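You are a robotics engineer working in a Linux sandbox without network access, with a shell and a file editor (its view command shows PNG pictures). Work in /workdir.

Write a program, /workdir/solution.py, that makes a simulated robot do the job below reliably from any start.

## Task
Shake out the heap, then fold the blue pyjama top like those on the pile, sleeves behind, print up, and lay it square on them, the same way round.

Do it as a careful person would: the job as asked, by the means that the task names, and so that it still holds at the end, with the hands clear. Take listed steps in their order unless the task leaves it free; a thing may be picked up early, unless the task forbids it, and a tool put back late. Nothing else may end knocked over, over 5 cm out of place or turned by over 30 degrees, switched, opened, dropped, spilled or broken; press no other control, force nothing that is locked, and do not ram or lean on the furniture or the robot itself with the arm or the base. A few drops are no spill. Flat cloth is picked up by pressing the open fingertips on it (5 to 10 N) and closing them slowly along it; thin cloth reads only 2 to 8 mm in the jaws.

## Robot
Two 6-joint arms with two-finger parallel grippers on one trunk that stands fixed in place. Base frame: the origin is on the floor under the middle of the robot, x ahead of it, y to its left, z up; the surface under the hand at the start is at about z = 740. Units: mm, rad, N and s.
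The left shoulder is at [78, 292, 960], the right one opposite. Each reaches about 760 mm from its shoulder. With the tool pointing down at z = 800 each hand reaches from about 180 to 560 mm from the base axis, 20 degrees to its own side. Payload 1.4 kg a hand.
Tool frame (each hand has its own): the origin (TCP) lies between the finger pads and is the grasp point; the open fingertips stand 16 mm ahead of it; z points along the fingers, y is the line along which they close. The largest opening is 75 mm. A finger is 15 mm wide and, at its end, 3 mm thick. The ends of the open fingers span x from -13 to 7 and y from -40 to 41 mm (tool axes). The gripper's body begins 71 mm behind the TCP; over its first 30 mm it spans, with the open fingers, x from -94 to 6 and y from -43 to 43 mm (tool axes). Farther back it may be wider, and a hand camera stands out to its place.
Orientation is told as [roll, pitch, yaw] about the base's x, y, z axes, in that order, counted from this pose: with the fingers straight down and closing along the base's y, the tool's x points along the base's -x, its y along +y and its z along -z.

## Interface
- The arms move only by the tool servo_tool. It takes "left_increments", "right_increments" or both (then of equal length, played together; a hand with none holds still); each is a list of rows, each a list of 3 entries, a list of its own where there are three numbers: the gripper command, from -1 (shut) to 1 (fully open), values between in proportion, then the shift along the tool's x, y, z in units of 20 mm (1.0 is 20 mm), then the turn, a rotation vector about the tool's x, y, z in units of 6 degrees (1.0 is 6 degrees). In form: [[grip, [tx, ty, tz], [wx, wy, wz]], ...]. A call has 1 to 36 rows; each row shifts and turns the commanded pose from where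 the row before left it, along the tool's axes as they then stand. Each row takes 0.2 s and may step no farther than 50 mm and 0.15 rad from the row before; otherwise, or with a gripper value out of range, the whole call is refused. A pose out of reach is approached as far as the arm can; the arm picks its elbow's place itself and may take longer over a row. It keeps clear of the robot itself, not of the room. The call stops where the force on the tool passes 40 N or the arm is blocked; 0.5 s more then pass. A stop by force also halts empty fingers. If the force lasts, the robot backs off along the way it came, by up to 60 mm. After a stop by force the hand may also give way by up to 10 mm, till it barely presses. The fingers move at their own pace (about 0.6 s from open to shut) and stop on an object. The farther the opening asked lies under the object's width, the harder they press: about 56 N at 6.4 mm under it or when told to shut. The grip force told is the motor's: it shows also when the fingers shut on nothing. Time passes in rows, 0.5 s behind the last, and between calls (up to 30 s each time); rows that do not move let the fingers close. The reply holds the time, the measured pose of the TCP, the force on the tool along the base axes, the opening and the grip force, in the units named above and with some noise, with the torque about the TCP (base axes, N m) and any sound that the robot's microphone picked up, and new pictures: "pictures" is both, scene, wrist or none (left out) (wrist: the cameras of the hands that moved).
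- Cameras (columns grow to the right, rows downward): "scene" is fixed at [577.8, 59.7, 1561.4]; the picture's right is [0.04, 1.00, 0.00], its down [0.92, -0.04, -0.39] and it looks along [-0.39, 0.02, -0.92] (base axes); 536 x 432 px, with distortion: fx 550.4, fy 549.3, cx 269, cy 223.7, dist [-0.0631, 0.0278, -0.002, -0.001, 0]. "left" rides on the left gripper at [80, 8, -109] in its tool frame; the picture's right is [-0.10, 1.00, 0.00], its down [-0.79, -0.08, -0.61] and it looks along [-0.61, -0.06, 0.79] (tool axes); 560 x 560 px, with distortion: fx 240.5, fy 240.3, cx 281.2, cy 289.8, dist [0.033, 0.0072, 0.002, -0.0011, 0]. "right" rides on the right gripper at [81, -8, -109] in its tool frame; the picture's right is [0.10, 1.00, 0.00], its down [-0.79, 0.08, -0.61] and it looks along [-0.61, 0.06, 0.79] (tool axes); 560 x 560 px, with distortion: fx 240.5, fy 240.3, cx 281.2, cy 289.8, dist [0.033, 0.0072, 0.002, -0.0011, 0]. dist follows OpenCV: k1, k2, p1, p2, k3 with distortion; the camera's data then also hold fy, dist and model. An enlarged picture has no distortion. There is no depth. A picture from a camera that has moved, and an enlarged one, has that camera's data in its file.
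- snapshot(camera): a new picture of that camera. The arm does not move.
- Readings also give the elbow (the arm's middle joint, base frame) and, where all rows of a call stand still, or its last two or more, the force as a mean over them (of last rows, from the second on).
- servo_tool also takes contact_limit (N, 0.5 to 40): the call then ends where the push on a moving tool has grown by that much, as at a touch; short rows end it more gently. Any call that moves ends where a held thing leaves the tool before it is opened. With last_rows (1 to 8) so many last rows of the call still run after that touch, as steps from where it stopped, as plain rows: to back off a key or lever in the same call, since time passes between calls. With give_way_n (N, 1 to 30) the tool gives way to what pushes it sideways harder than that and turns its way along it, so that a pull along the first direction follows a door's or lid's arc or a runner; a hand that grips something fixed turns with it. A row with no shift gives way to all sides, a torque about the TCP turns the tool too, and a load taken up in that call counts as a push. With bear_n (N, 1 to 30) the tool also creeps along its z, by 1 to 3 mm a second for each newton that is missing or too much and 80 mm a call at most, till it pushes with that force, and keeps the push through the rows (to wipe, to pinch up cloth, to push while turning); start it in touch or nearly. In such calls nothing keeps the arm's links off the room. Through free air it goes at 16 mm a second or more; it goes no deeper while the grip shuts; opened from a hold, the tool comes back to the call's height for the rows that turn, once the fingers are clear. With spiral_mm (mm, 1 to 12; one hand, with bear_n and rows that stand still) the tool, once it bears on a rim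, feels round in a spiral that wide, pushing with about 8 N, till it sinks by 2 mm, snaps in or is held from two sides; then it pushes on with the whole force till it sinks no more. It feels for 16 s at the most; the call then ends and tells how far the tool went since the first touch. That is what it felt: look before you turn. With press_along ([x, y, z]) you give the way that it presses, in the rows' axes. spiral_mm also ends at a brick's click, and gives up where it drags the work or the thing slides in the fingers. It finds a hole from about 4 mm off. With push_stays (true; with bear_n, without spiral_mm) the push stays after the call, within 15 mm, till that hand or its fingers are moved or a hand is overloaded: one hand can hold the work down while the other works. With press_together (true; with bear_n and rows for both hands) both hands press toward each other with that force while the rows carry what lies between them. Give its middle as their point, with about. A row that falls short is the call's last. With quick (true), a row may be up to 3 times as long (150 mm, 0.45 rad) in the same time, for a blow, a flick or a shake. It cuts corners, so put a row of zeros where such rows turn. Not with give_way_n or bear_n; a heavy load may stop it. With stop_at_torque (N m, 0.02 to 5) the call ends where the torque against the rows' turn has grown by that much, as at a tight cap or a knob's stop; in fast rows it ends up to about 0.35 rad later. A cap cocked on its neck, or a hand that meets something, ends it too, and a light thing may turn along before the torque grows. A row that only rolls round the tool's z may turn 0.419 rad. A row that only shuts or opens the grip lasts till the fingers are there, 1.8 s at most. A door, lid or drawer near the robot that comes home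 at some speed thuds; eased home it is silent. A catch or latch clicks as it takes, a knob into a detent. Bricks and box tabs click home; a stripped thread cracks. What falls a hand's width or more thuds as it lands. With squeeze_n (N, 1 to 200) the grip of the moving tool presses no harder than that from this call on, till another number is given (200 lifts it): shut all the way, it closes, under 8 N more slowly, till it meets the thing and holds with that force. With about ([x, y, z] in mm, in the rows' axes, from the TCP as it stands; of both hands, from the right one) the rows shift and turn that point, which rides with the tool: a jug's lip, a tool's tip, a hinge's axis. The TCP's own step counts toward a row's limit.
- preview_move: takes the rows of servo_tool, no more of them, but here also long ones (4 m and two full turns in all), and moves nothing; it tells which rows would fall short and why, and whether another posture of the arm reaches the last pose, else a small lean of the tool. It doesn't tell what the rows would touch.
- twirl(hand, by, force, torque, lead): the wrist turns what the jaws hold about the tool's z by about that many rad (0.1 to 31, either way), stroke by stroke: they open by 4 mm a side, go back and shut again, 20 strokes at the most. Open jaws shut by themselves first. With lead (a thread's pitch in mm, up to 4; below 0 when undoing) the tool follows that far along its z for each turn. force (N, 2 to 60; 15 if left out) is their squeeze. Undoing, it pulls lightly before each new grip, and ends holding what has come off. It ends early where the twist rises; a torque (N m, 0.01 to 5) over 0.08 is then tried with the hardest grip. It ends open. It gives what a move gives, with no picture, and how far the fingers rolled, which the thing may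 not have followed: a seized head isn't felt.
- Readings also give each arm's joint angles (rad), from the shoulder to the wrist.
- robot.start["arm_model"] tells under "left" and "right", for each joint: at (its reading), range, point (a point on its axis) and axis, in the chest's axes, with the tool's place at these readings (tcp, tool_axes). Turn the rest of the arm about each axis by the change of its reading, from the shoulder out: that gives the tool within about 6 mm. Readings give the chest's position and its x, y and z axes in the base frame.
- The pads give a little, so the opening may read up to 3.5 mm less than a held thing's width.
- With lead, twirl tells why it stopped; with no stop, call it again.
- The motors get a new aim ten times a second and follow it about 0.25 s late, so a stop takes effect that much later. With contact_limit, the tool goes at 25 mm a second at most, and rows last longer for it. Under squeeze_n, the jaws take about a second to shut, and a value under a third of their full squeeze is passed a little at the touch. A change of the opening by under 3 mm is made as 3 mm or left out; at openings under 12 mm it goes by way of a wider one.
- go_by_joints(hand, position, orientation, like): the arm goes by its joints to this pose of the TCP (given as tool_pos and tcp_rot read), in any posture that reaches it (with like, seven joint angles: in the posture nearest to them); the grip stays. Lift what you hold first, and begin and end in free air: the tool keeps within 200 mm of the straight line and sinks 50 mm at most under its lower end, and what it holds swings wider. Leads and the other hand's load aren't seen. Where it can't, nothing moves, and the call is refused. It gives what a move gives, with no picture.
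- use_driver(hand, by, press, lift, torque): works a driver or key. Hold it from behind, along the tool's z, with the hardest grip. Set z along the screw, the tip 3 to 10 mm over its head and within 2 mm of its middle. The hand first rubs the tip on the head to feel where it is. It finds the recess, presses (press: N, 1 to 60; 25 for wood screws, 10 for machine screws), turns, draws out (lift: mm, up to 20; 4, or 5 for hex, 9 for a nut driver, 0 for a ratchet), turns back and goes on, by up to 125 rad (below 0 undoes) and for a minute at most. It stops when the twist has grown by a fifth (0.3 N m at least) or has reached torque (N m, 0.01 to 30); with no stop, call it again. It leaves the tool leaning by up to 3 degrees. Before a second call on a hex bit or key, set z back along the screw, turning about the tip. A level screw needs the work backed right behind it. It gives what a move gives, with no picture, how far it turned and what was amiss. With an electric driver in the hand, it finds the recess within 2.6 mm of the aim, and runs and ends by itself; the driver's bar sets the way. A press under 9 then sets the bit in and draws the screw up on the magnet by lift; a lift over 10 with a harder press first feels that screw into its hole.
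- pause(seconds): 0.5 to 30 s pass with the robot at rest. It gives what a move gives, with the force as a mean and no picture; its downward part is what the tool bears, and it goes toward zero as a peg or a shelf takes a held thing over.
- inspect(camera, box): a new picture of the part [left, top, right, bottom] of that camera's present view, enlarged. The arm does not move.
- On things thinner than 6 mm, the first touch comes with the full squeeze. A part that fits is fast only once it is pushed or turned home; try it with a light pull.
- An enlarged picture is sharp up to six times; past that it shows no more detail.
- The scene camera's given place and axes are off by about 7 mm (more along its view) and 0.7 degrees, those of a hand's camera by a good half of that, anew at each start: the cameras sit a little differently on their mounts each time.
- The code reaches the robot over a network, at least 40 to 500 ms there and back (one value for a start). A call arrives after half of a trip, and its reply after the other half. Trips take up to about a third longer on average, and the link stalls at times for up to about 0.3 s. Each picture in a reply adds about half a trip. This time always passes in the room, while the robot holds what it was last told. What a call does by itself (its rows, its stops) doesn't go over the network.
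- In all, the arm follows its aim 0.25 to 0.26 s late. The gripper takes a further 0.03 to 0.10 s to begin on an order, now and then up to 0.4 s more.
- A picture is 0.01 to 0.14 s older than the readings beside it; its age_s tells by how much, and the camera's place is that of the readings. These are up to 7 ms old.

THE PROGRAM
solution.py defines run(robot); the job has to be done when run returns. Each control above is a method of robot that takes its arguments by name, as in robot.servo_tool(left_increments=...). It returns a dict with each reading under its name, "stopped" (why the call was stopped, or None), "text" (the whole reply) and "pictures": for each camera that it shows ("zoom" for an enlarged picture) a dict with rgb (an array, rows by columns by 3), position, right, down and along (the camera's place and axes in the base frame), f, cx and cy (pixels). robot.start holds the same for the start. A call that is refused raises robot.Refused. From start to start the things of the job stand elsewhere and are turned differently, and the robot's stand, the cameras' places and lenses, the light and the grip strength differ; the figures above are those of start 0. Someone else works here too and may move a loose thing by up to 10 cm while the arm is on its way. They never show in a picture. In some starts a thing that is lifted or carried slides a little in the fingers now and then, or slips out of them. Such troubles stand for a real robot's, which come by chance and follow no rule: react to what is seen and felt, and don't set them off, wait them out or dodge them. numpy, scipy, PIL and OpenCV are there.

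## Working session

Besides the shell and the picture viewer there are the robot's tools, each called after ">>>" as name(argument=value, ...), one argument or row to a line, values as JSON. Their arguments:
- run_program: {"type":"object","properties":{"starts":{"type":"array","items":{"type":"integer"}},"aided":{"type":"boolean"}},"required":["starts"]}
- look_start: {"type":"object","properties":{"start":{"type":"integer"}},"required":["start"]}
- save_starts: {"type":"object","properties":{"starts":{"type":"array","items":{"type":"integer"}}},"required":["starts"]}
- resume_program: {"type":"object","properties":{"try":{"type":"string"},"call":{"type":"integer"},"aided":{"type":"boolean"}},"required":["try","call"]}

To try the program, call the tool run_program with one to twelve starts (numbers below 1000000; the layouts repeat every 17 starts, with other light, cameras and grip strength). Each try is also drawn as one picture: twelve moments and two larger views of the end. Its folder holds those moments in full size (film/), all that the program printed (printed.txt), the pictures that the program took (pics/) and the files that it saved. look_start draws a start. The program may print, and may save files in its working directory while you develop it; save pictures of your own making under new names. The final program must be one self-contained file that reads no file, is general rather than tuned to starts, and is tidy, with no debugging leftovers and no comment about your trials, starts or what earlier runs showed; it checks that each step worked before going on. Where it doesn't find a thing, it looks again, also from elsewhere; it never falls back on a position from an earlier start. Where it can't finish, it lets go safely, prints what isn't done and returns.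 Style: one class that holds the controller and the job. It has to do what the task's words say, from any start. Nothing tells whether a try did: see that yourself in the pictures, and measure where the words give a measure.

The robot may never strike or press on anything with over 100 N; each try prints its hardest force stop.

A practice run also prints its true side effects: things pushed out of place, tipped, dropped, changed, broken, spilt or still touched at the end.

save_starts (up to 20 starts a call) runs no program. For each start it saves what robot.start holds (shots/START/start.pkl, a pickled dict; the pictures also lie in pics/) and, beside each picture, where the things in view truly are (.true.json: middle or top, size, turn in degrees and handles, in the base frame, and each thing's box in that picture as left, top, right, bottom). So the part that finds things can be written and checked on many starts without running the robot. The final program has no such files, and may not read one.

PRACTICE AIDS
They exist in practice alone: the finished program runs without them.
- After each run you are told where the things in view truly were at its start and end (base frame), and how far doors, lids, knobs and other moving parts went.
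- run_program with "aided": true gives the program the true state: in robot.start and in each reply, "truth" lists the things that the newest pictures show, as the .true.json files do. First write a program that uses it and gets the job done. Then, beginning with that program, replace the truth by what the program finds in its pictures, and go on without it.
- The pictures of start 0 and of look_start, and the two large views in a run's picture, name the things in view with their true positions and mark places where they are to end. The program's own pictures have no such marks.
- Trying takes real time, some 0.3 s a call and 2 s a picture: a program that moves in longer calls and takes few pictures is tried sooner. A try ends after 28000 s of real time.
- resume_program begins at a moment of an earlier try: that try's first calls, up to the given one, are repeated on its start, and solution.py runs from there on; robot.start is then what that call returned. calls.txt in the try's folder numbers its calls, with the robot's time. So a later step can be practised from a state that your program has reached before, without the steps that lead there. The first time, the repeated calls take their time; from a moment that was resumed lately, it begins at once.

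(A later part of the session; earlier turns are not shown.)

```bash
cd /workdir; wc -l dev/*.py; cat dev/a_geom.py dev/b_arm.py
```

```text
   264 dev/a_geom.py
   204 dev/b_arm.py
   189 dev/base.py
   164 dev/c_eye.py
    95 dev/d_map.py
   136 dev/e_hand.py
     4 dev/ed.py
     5 dev/exp10.py
     7 dev/exp11.py
    19 dev/exp12.py
     4 dev/exp13.py
    14 dev/exp14.py
     8 dev/exp15.py
     9 dev/exp16.py
    29 dev/exp17.py
    19 dev/exp18.py
    21 dev/exp19.py
     4 dev/exp20.py
    29 dev/exp21.py
    18 dev/exp22.py
    17 dev/exp23.py
   153 dev/f_room.py
    57 dev/fake.py
    54 dev/fitcal.py
    26 dev/fitcal2.py
    45 dev/fitcal3.py
    41 dev/fitgap.py
   205 dev/g_pile.py
   252 dev/h_job.py
    48 dev/kin.py
    58 dev/manh.py
    22 dev/off.py
    31 dev/probe3.py
    42 dev/probe4.py
    24 dev/push1.py
    38 dev/sfm.py
     9 dev/show.py
    21 dev/st.py
    19 dev/stage.py
    30 dev/vis.py
    55 dev/z_dev.py
  2489 total
"""Shakes out a crumpled pyjama top, folds it and lays it on the pile of folded ones.

Units are mm, degrees and N, in the robot's base frame. A pose is (position, rotation matrix) of a
hand's TCP. On the garment, s runs from the collar to the hem and t across it from its middle.
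"""
import contextlib
import itertools
from collections import namedtuple

import cv2
import numpy as np
from scipy import ndimage
from scipy.optimize import least_squares
from scipy.spatial.transform import Rotation

HANDS = ("left", "right")
TABLE_Z = 740.0
PILE_Z = 782.0
PILE_HALF = np.array([114.5, 94.5])
PILE_GYRATION = 75.0  # of its friction on the table
PUSH_LEAN, PUSH_Z, PUSH_LEG, PUSH_GAIN, PUSH_GRIP, PUSH_LEAD, PUSH_SHORT = 6, 748.5, 17, 0.65, 0.68, 0.6, 10
DRAW_FORCE, DRAW_DEPTHS = 20, (62, 36)
PUSH_EFFORT = {"left": 2.5, "right": 1.0}
MOON = np.array([165.0, -10.0])  # (s, t) of the middle of the print's moon
# The print as discs (s and t from there, radius): the moon, the bite out of it, and the stars.
PRINT_DISCS = [(-8.8, 11.2, 39.8), (-24.1, 30.3, 33.1), (-27, 37, 8), (-32, -46, 5), (10, 67, 5), (38, -31, 5), (42, 41, 5)]
# Poses (radius, azimuth, z, tilt, spin) of the left and right hand from which the room is first seen.
SURVEY = [((330, 8, 1030, 12, 30), (330, -10, 1030, 12, -30)), ((380, -35, 1060, 23, -30), (320, -55, 1060, 15, 30)),
          ((220, -25, 1110, 32), (220, 25, 1110, 32))]
PARKED = (230, 0, 1090, 25)
# Ways (s, height, tilt) along which the hands lay the top down: by its cuffs, by its hem, and by its middle.
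CUFF_LAY = [(660, 350, 60), (640, 295, 55), (545, 185, 40), (430, 75, 20), (345, 15, 5)]
HEM_LAY = [(715, 455, 70), (690, 415, 65), (600, 320, 55), (500, 215, 45), (400, 110, 30), (312, 14, 10)]
HALF_LAY = [(290, 250, 35), (275, 190, 35), (180, 160, 35), (100, 105, 35), (45, 50, 40), (10, 12, 45)]
LAY_SHEAR, LAY_REST = 0.04, 6
PILE_LIFT = [(-40, 130, 40), (0, 240, 35), (0, 345, 30)]
# Turns (1, the top beyond the pile in the left view, the top in the right view) into its (near s, far s, t) on the pile.
LAY_GAUGE = np.array([[-7.9, -0.34, 0.39], [-5.9, -0.51, 0.77], [-10.9, 0.6, 0.6]])
LAY_TOLERANCE = np.array([9, 9, 9])
PILE_LAY = [(-80, 345, 30), (-55, 305, 30), (5, 245, 35), (50, 200, 40), (100, 172, 45), (145, 163, 45), (100, 188, 45), (77, 184, 45),
            (33, 132, 40), (-9, 80, 40), (-51, 36, 45), (-79, 14, 45)]
LINE_GAP, LINE_FORCE, HALF_TWIST, CREEP = 3.0, 8.0, 12, 0.022
CUFF_INSETS, CUFF_CLOSING, CUFF_OPENING, CUFF_SPIN, CUFF_REACH = [(-10, 0), (12, -12)], 48, 30, 30, 645
HEM_INSET, HEM_CLOSING, HEM_OPENING, HEM_TAUT = (4, 20), 0, 32, 10
HALF_LENGTH, MID_SKEW, MID_INSET, MID_OPENING, MID_TAUT = 221, -1.0, 20, 44, 15
SIDE_FOLD, SHOULDER_INSET, FOLD_INSET, LINE_OPENING, LINE_TAUT, LAY_FORWARD, OFFSET_GAIN = 86, 20, 18, 44, 15, 17, 0.9
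UPRIGHT, LINE_LEANS, LAY_LEANS, LINE_TWIST = {"left": 0, "right": 0}, {"left": 35, "right": 0}, {"left": 10, "right": 0}, 12
UP = np.array([0.0, 0.0, 1.0])
FINGERS_DOWN = np.diag([-1.0, 1.0, -1.0])
FINGERTIPS = np.array([-3.0, 0.0, 16.0])
FINGER_SLANTS = np.array([[22.0, 12.0], [22.0, -12.0], [0.0, 15.0], [0.0, -15.0]])  # of the shut fingers' edges, about y and x
OPEN_TIP = np.array([5.1, 39.6, 16.0])
CAMERA = np.array([80.0, 0.0, -109.0])
WRIST_TO_TCP = np.array([44.0, 0.0, 166.3])
ARM_BASE = {"left": np.array([60.0, 300.0, 960.0]), "right": np.array([60.0, -300.0, 960.0])}
SHOULDER, UPPER_ARM, FOREARM, FOREARM_BEND, WRIST = 20.0, 264.0, 252.24, 0.24018, 73.9
JOINT_MIN = np.array([-2.58, -1.535, 0.6, -1.535, 0.035, -2.059])
JOINT_MAX = np.array([2.58, 2.059, 3.054, 1.535, 3.106, 2.059])
JOINT_LAG = np.array([4.5, 15, 12, 12, 9.5, 8.3]) / 1000  # how far friction makes a joint trail its command
JOINT_SAG = np.array([0, -2, 7, -1, 0, 0]) / 1000
ARM_STIFFNESS = 65000.0  # N/mm downward, times the square of the reach
BODY = np.array([165.0, 432.0, 850.0])  # the front, side and top of the box that the robot stands on
KEEP_OUT = np.array([262.0, 494.0])  # fingertips near the table hardly get inside this box round the robot
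# Spheres that wrap an arm: link (upper arm, forearm, wrist, tool), x and z on it, radius, and how far the centre
# stays from the robot's body and from the table.
SPHERE_LINK, SPHERE_X, SPHERE_Z, SPHERE_RADIUS, BODY_GAP, TABLE_GAP = np.array([
    [0, 190, 0, 40, 60, 0], [0, 266, 0, 55, 60, 0], [1, 68, 43, 52, 60, 50], [1, 122, 34, 38, 60, 50],
    [1, 184, 12, 33, 60, 50], [1, 256, 0, 42, 60, 60], [2, 0, -78, 38, 55, 60], [2, 50, -82, 35, 55, 40],
    [2, 90, -88, 29, 55, 40], [3, -44, -130, 42, 65, 60], [3, -44, -90, 52, 80, 55], [3, -28, -55, 42, 74, 38],
    [3, -10, -25, 26, 54, 15], [3, 0, 0, 20, 44, -99], [3, 25, -115, 18, 34, 25], [3, 80, -109, 22, 34, 26]]).T


def turn(axis, degrees):
    """Rotation matrix about the x (0), y (1) or z (2) axis."""
    c, s = np.cos(np.radians(degrees)), np.sin(np.radians(degrees))
    i, j = (axis + 1) % 3, (axis + 2) % 3
    matrix = np.eye(3)
    matrix[i, i], matrix[i, j], matrix[j, i], matrix[j, j] = c, -s, s, c
    return matrix


def from_rotvec(vector):
    return Rotation.from_rotvec(vector).as_matrix()


def to_rotvec(matrix):
    return Rotation.from_matrix(matrix).as_rotvec()


def unit(degrees):
    return np.stack([np.cos(np.radians(degrees)), np.sin(np.radians(degrees))], axis=-1)


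def bearing(vector):
    return np.degrees(np.arctan2(np.asarray(vector)[..., 1], np.asarray(vector)[..., 0]))


def wrap(degrees, period=360.0):
    return (degrees + period / 2) % period - period / 2


def at_height(xy, z):
    return np.array([xy[0], xy[1], z], float)


def attitude(heading, tilt, spin=0.0):
    """Fingers that lean by tilt toward the heading; at no spin they close across the heading."""
    return turn(2, heading) @ turn(1, -tilt) @ turn(2, spin) @ FINGERS_DOWN


def joints_for(hand, pose):
    """Joint angles (rad) that give a pose; where the arm is too short, the elbow's lies far beyond its range."""
    position, rotation = pose[:2]
    wrist = position - rotation @ WRIST_TO_TCP - ARM_BASE[hand]
    pan = np.arctan2(wrist[1], wrist[0])
    into_plane = turn(2, -np.degrees(pan))
    fingers, wrist = into_plane @ rotation[:, 2], into_plane @ wrist
    side, pitch = np.arcsin(np.clip(fingers[1], -1, 1)), np.arctan2(fingers[0], -fingers[2])
    u, v = wrist[0] - SHOULDER - WRIST * np.sin(pitch), wrist[2] + WRIST * np.cos(pitch)
    span = np.hypot(u, v)
    cosine = (UPPER_ARM ** 2 + span ** 2 - FOREARM ** 2) / (2 * UPPER_ARM * span)
    upper = np.arctan2(v, u) + np.arccos(np.clip(cosine, -1, 1))
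    fore = np.arctan2(v - UPPER_ARM * np.sin(upper), u - UPPER_ARM * np.cos(upper)) - FOREARM_BEND
    lacking = max(span - UPPER_ARM - FOREARM, 0) / 50
    roll = (turn(1, -np.degrees(pitch)) @ turn(0, np.degrees(side))).T @ into_plane @ rotation @ FINGERS_DOWN
    return np.array([pan, np.pi / 2 - upper, upper - fore - lacking, np.pi / 2 + fore - pitch, np.pi / 2 + side,
                     np.arctan2(roll[1, 0], roll[0, 0])])


def pose_for(hand, joints):
    upper = np.pi / 2 - joints[1]
    fore = upper - joints[2] + FOREARM_BEND
    pitch = np.pi - joints[1] - joints[2] - joints[3]
    wrist = np.array([SHOULDER + UPPER_ARM * np.cos(upper) + FOREARM * np.cos(fore) + WRIST * np.sin(pitch), 0.0,
                      UPPER_ARM * np.sin(upper) + FOREARM * np.sin(fore) - WRIST * np.cos(pitch)])
    pan = turn(2, np.degrees(joints[0]))
    rotation = (pan @ turn(1, -np.degrees(pitch)) @ turn(0, np.degrees(joints[4]) - 90)
                @ turn(2, np.degrees(joints[5])) @ FINGERS_DOWN)
    return ARM_BASE[hand] + pan @ wrist + rotation @ WRIST_TO_TCP, rotation


def spheres(hand, pose, joints):
    """Centres of the spheres that wrap an arm."""
    upper = np.pi / 2 - joints[1]
    slopes = np.exp(1j * np.array([upper, upper - joints[2] + FOREARM_BEND, np.pi - joints[1:4].sum()]))
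    starts = SHOULDER + np.cumsum([0, UPPER_ARM * slopes[0], FOREARM * slopes[1]])
    on_arm = SPHERE_LINK < 3
    link = SPHERE_LINK[on_arm]
    flat = starts[link] + slopes[link] * (SPHERE_X + 1j * SPHERE_Z)[on_arm]
    arm = ARM_BASE[hand] + np.array([flat.real * np.cos(joints[0]), flat.real * np.sin(joints[0]), flat.imag]).T
    return np.vstack([arm, pose[0] + np.array([SPHERE_X, SPHERE_Z]).T[~on_arm] @ pose[1][:, ::2].T])


def sphere_gaps(left, right):
    return np.linalg.norm(left[:, None] - right, axis=2) - SPHERE_RADIUS[:, None] - SPHERE_RADIUS


def gap_between(poses):
    """The free space between the two arms at {hand: pose}."""
    return float(sphere_gaps(*(spheres(hand, poses[hand], joints_for(hand, poses[hand])) for hand in HANDS)).min())


def tips_of(pose):
    return pose[0] + pose[1] @ FINGERTIPS


def on_tips(point, rotation):
    """The pose whose lowest fingertip edge is at a point."""
    return np.array(point, float) - rotation @ FINGERTIPS + UP * 9 * abs(rotation[2, 0]), rotation


def raised(pose, height):
    return pose[0] + UP * height, pose[1]


def backed(pose, distance):
    return pose[0] - distance * pose[1][:, 2], pose[1]


def azimuth(hand, point):
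    return bearing(np.asarray(point)[..., :2] - ARM_BASE[hand][:2])


def give(hand, pose):
    """How far (mm) an arm yields upward to each newton."""
    return np.sum((pose[0] - ARM_BASE[hand])[:2] ** 2) / ARM_STIFFNESS


def radial_pose(hand, radius, azimuth, z, tilt, spin=0.0):
    return at_height(ARM_BASE[hand][:2] + radius * unit(azimuth), z), attitude(azimuth, tilt, spin)


def off_box(points, half):
    """How far points lie outside a box round the origin."""
    beyond = np.abs(points) - half
    return np.linalg.norm(np.maximum(beyond, 0), axis=-1) + np.minimum(beyond.max(axis=-1), 0)


def hardship(value, easy, utmost):
    """A cost that begins where a value passes what is easy, and grows steeply beyond the utmost."""
    share = np.maximum((value - easy) / (utmost - easy), 0)
    return 4 * share ** 2 + 6 * share ** 4


def print_pattern():
    """Weights, on cells of 2 mm round the moon's middle, of where the print lies."""
    cells = np.moveaxis(np.mgrid[-80:81:2, -80:81:2], 0, -1)
    outer, inner, *stars = (np.clip((radius - np.linalg.norm(cells - (s, t), axis=2)) / 3 + 0.5, 0, 1)
                            for s, t, radius in PRINT_DISCS)
    pattern = np.maximum(outer - inner, 0) + 1.5 * sum(stars)
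    return (pattern / pattern.sum()).astype(np.float32)


def box_pattern(half):
    """Weights, on cells of 2 mm, of a rectangle's rim: positive inside its edges and negative outside."""
    outside = (np.abs(np.moveaxis(np.mgrid[-180:181:2, -180:181:2], 0, -1)) - half).max(axis=2)
    pattern = -np.tanh(outside / 3) * (np.abs(outside) < 26)
    return (pattern / np.abs(pattern).sum()).astype(np.float32)


Outline = namedtuple("Outline", "grid mask z views")  # the cells at height z that the top covers in some views


class Unfinished(Exception):
    """The job cannot go on; the message tells why."""


class Setback(Exception):
    """A step did not work, and the top has to be spread out anew; the message tells why."""


class Frame:
    """Plane coordinates (s, t) with their origin and the heading of s in the base frame, and a grid on them."""

    def __init__(self, origin, heading, s_range=(-400, 400), t_range=(-400, 400), cell=2.0):
        self.origin, self.heading, self.cell = np.array(origin[:2], float), heading, cell
        self.s, self.t = np.arange(*s_range, cell), np.arange(*t_range, cell)
        self.shape = len(self.s), len(self.t)

    def xy(self, s, t):
        return self.origin + np.multiply.outer(s, unit(self.heading)) + np.multiply.outer(t, unit(self.heading + 90))

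    def st(self, xy):
        return (np.asarray(xy)[..., :2] - self.origin) @ np.array([unit(self.heading), unit(self.heading + 90)]).T

    def moved(self, s, t, degrees=0.0):
        return Frame(self.xy(s, t), self.heading + degrees)

    def offset_of(self, other):
        """How far another frame lies from this one, and by how many degrees it is turned."""
        return np.linalg.norm(other.origin - self.origin), abs(wrap(other.heading - self.heading))

    def grid(self, s_range, t_range, cell=2.0):
        return Frame(self.origin, self.heading, s_range, t_range, cell)

    def points(self, z):
        return np.dstack([self.xy(*np.meshgrid(self.s, self.t, indexing="ij")), np.full(self.shape, z)])

    def cells(self, mask):
        """The (s, t) of a mask's cells."""
        return np.c_[self.s[rows], self.t[columns]]




class TopFolder:
    """The controller of both arms and their cameras, and the folding job."""

    def __init__(self, robot):
        self.robot = robot
        self.reply = robot.start
        self.wrist_error = {hand: np.zeros(6) for hand in HANDS}
        self.mount_error = {hand: np.zeros(3) for hand in HANDS}
        self.seat_error = {hand: np.zeros(3) for hand in HANDS}
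        self.opening = {hand: float(self.reply[hand + "_finger_gap"]) for hand in HANDS}
        self.sent = {hand: self.read_pose(hand) for hand in HANDS}
        self.adrift = set()
        self.white, self.print_offsets = {}, {}
        self.room_yaw = None
        self.table = None
        self.home = self.pile = self.pushes_home = None
        self.pile_away = False
        self.spread_at = self.halve_at = self.pile_at = None

    # ------------------------------------------------------------------ postures

    def read_pose(self, hand):
        rotation = Rotation.from_euler("xyz", self.reply[hand + "_tcp_rot"]).as_matrix() @ FINGERS_DOWN
        return np.array(self.reply[hand + "_tool_pos"], float), rotation

    def shifted(self, hand, pose, sign):
        """Turns a pose as read into the true one (sign 1), or a true one into its reading (sign -1)."""
        joints = joints_for(hand, pose)
        return pose_for(hand, joints + sign * self.wrist_error[hand]) if joints[2] > FOREARM_BEND else pose[:2]

    def pose(self, hand):
        return self.shifted(hand, self.read_pose(hand), 1)

    def aim(self, hand):
        return self.shifted(hand, self.sent[hand], 1)

    def strains(self, poses, pile=None):
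        """By how much poses (about mm) pass the margins kept from the joints' ends, the robot, the table and a pile.

        The second result tells how far the two arms come inside the margin between them.
        """
        own, centres = [], {}
        for hand, pose in poses.items():
            joints = joints_for(hand, pose)
            centres[hand] = places = spheres(hand, pose, joints)
            joints = joints - self.wrist_error[hand]
            below = TABLE_GAP + TABLE_Z - places[:, 2]
            own += [(0.1 - np.minimum(joints - JOINT_MIN, JOINT_MAX - joints)) * 120, BODY_GAP - off_box(places, BODY),
                    105 - np.linalg.norm(places - ARM_BASE[hand], axis=1), below]
            if pile:
                own.append(np.minimum(below + PILE_Z - TABLE_Z, SPHERE_RADIUS - off_box(pile.st(places), PILE_HALF)))
        mutual = 45 - sphere_gaps(centres["left"], centres["right"]).min(axis=1) if len(poses) == 2 else np.zeros(1)
        return np.maximum(np.concatenate(own), 0), np.maximum(mutual, 0)

    def arranged(self, points, wishes, guesses=None, twist=15.0, lean=25.0, level=1.0, pile=None, rises=(0,)):
        """Poses with the fingertips at points that fit the arms, turned as near to the wished rotations as can be.

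        twist and lean tell by how many degrees they may readily differ; level, how far (sine) the closing line may
        slope. Gives the cost and the poses; the cost is infinite where they do not fit.
        """
        hands, guesses = list(points), guesses or wishes

        def poses_of(values):
            return {hand: on_tips(points[hand], from_rotvec(values[3 * index:][:3]) @ guesses[hand])
                    for index, hand in enumerate(hands)}

        def misfit(values):
            poses = poses_of(values)
            parts = [values / 1.2]
            for rise in rises:
                own, mutual = self.strains({hand: raised(pose, rise) for hand, pose in poses.items()}, pile)
                parts += [own, mutual / 8]
            for hand, (_, rotation) in poses.items():
                turned = wrap(bearing(rotation[:, 1]) - bearing(wishes[hand][:, 1]))
                parts += [[turned / twist, rotation[2, 1] / level], (rotation - wishes[hand])[:, 2] / np.radians(lean)]
            return np.concatenate(parts)

        fit = least_squares(misfit, np.zeros(3 * len(hands)), x_scale=0.3, ftol=1e-3, xtol=1e-3, max_nfev=40)
        poses = poses_of(fit.x)
        own, mutual = self.strains(poses, pile)
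        return (fit.cost if own.max() < 7 and mutual.max() < 38 else np.inf), poses

    def fitted(self, points, wishes, guesses=None, twist=15.0):
        """As arranged, but the hands turn farther from the wished rotations where nothing else fits."""
        for slack, start in ((1, guesses), (3, guesses), (3, {hand: attitude(azimuth(hand, points[hand]), 15) for hand in points})):
            cost, poses = self.arranged(points, wishes, start, twist * slack, 25 * slack)
            if np.isfinite(cost):
                return poses
        raise Unfinished("a place is out of the arms' reach")

    def eased(self, hand, pose):
        """The pose, leant and turned as far as the arm needs to fit."""
        if self.strains({hand: pose})[0].max() < 7:
            return pose
        return self.fitted({hand: tips_of(pose) - UP * 9 * abs(pose[1][2, 0])}, {hand: pose[1]})[hand]

    # ------------------------------------------------------------------ moves

    def play(self, paths, **options):
        """Plays lists of (position, rotation, opening), one entry a row; tells whether all of it was done."""
        count = len(next(iter(paths.values())))
        if count > 36:
            return (self.play({hand: path[:count // 2] for hand, path in paths.items()}, **options)
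                    and self.play({hand: path[count // 2:] for hand, path in paths.items()}, **options))
        ends, rows = {}, {}
        for hand, path in paths.items():
            position, rotation = self.sent[hand]
            rows[hand + "_increments"] = steps = []
            for entry in path:
                next_position, next_rotation = self.shifted(hand, entry, -1)
                steps.append([float(np.clip(entry[2] / 37.5 - 1, -1, 1)),
                              (rotation.T @ (next_position - position) / 20).tolist(),
                              (to_rotvec(rotation.T @ next_rotation) / np.radians(6)).tolist()])
                position, rotation = next_position, next_rotation
            ends[hand] = position, rotation
        self.reply = self.robot.servo_tool(**rows, **options)
        self.sent.update(ends)
        for hand, path in paths.items():
            self.opening[hand] = path[-1][2]
            if self.reply["stopped"] or hand + " hand out of reach" in self.reply["text"]:
                self.sent[hand] = self.read_pose(hand)
                self.adrift.add(hand)
        return not self.reply["stopped"] and all(np.linalg.norm(self.sent[hand][0] - ends[hand][0]) < 25 for hand in paths)

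    def regain(self, hands):
        """Sets the commanded pose of hands in free air anew where a move that was cut short has left it uncertain."""
        for hand in self.adrift & set(hands):
            position, rotation = self.sent[hand]
            if position[2] > TABLE_Z + 80:
                with contextlib.suppress(self.robot.Refused):
                    self.reply = self.robot.go_by_joints(
                        hand=hand, position=position.tolist(), like=list(self.reply[hand + "_joint angles"]),
                        orientation=Rotation.from_matrix(rotation @ FINGERS_DOWN).as_euler("xyz").tolist())
                    self.adrift.remove(hand)

    @staticmethod
    def between(hand, start, end, count, by_joints):
        shares = np.arange(1, count + 1) / count
        if by_joints:
            first, last = joints_for(hand, start), joints_for(hand, end)
            return [pose_for(hand, first + (last - first) * share) for share in shares]
        twist = to_rotvec(start[1].T @ end[1])
        return [(start[0] + (end[0] - start[0]) * share, start[1] @ from_rotvec(twist * share)) for share in shares]

    def rows_through(self, ways, step, by_joints=False):
        """Cuts equally long lists of poses into rows that the hands can play together."""
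        paths = {hand: [] for hand in ways}
        here = {hand: self.aim(hand) for hand in ways}
        for index in range(len(next(iter(ways.values())))):
            count = 1
            while True:
                legs = {hand: self.between(hand, here[hand], ways[hand][index], count, by_joints) for hand in ways}
                need = max(max(np.linalg.norm(b[0] - a[0]) / step, np.linalg.norm(to_rotvec(a[1].T @ b[1])) / 0.135)
                           for hand, leg in legs.items() for a, b in zip([here[hand]] + leg, leg))
                if need <= 1:
                    break
                if count > 100:
                    raise Unfinished("there is no smooth way to a pose")
                count = max(count + 1, int(count * need))
            for hand, leg in legs.items():
                paths[hand] += [pose + (self.opening[hand],) for pose in leg]
                here[hand] = leg[-1]
        return paths

    def follow(self, ways, step=45.0, by_joints=False, settle=0, **options):
        """Moves hands through equally long lists of poses, then rests for some rows."""
        paths = self.rows_through(ways, step, by_joints)
        return self.play({hand: path + path[-1:] * settle for hand, path in paths.items()}, **options)

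    def move(self, ways, **options):
        """As follow, for {hand: pose or list of poses}, with each pose eased to fit its arm."""
        return self.follow({hand: [self.eased(hand, pose) for pose in (way if isinstance(way, list) else [way])]
                            for hand, way in ways.items()}, **options)

    def least_gap(self, paths):
        """The least free space between the arms along paths; a hand that has none stands still."""
        count = len(next(iter(paths.values())))
        return min(gap_between({hand: paths[hand][row] if hand in paths else self.aim(hand) for hand in HANDS})
                   for row in range(count))

    def travel(self, poses, **options):
        """Moves free hands to poses by their joints: together, or one after the other where that is safer."""
        self.regain(poses)
        ways = {hand: [self.eased(hand, pose)] for hand, pose in poses.items()}
        if len(poses) == 2:
            plans = [ways]
            for first, second in (HANDS, HANDS[::-1]):
                here, there = {hand: [self.aim(hand)] for hand in HANDS}, [radial_pose(second, *PARKED)]
                plans += [{first: ways[first] * 2, second: here[second] + ways[second]},
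                          {first: here[first] + ways[first] * 2, second: there * 2 + ways[second]}]
            ways = max(plans, key=lambda plan: min(self.least_gap(self.rows_through(plan, 45, True)), 45) - 6 * len(plan["left"]))
        return self.move(ways, by_joints=True, settle=1, **options)

    def jaws(self, hands, opening):
        return self.play({hand: [self.aim(hand) + (opening,)] for hand in hands})

    def holds(self, hand):
        return self.opening[hand] == 0 and 0.3 < self.reply[hand + "_finger_gap"] < 20

    def park(self, hand):
        self.travel({hand: radial_pose(hand, *PARKED)})
```

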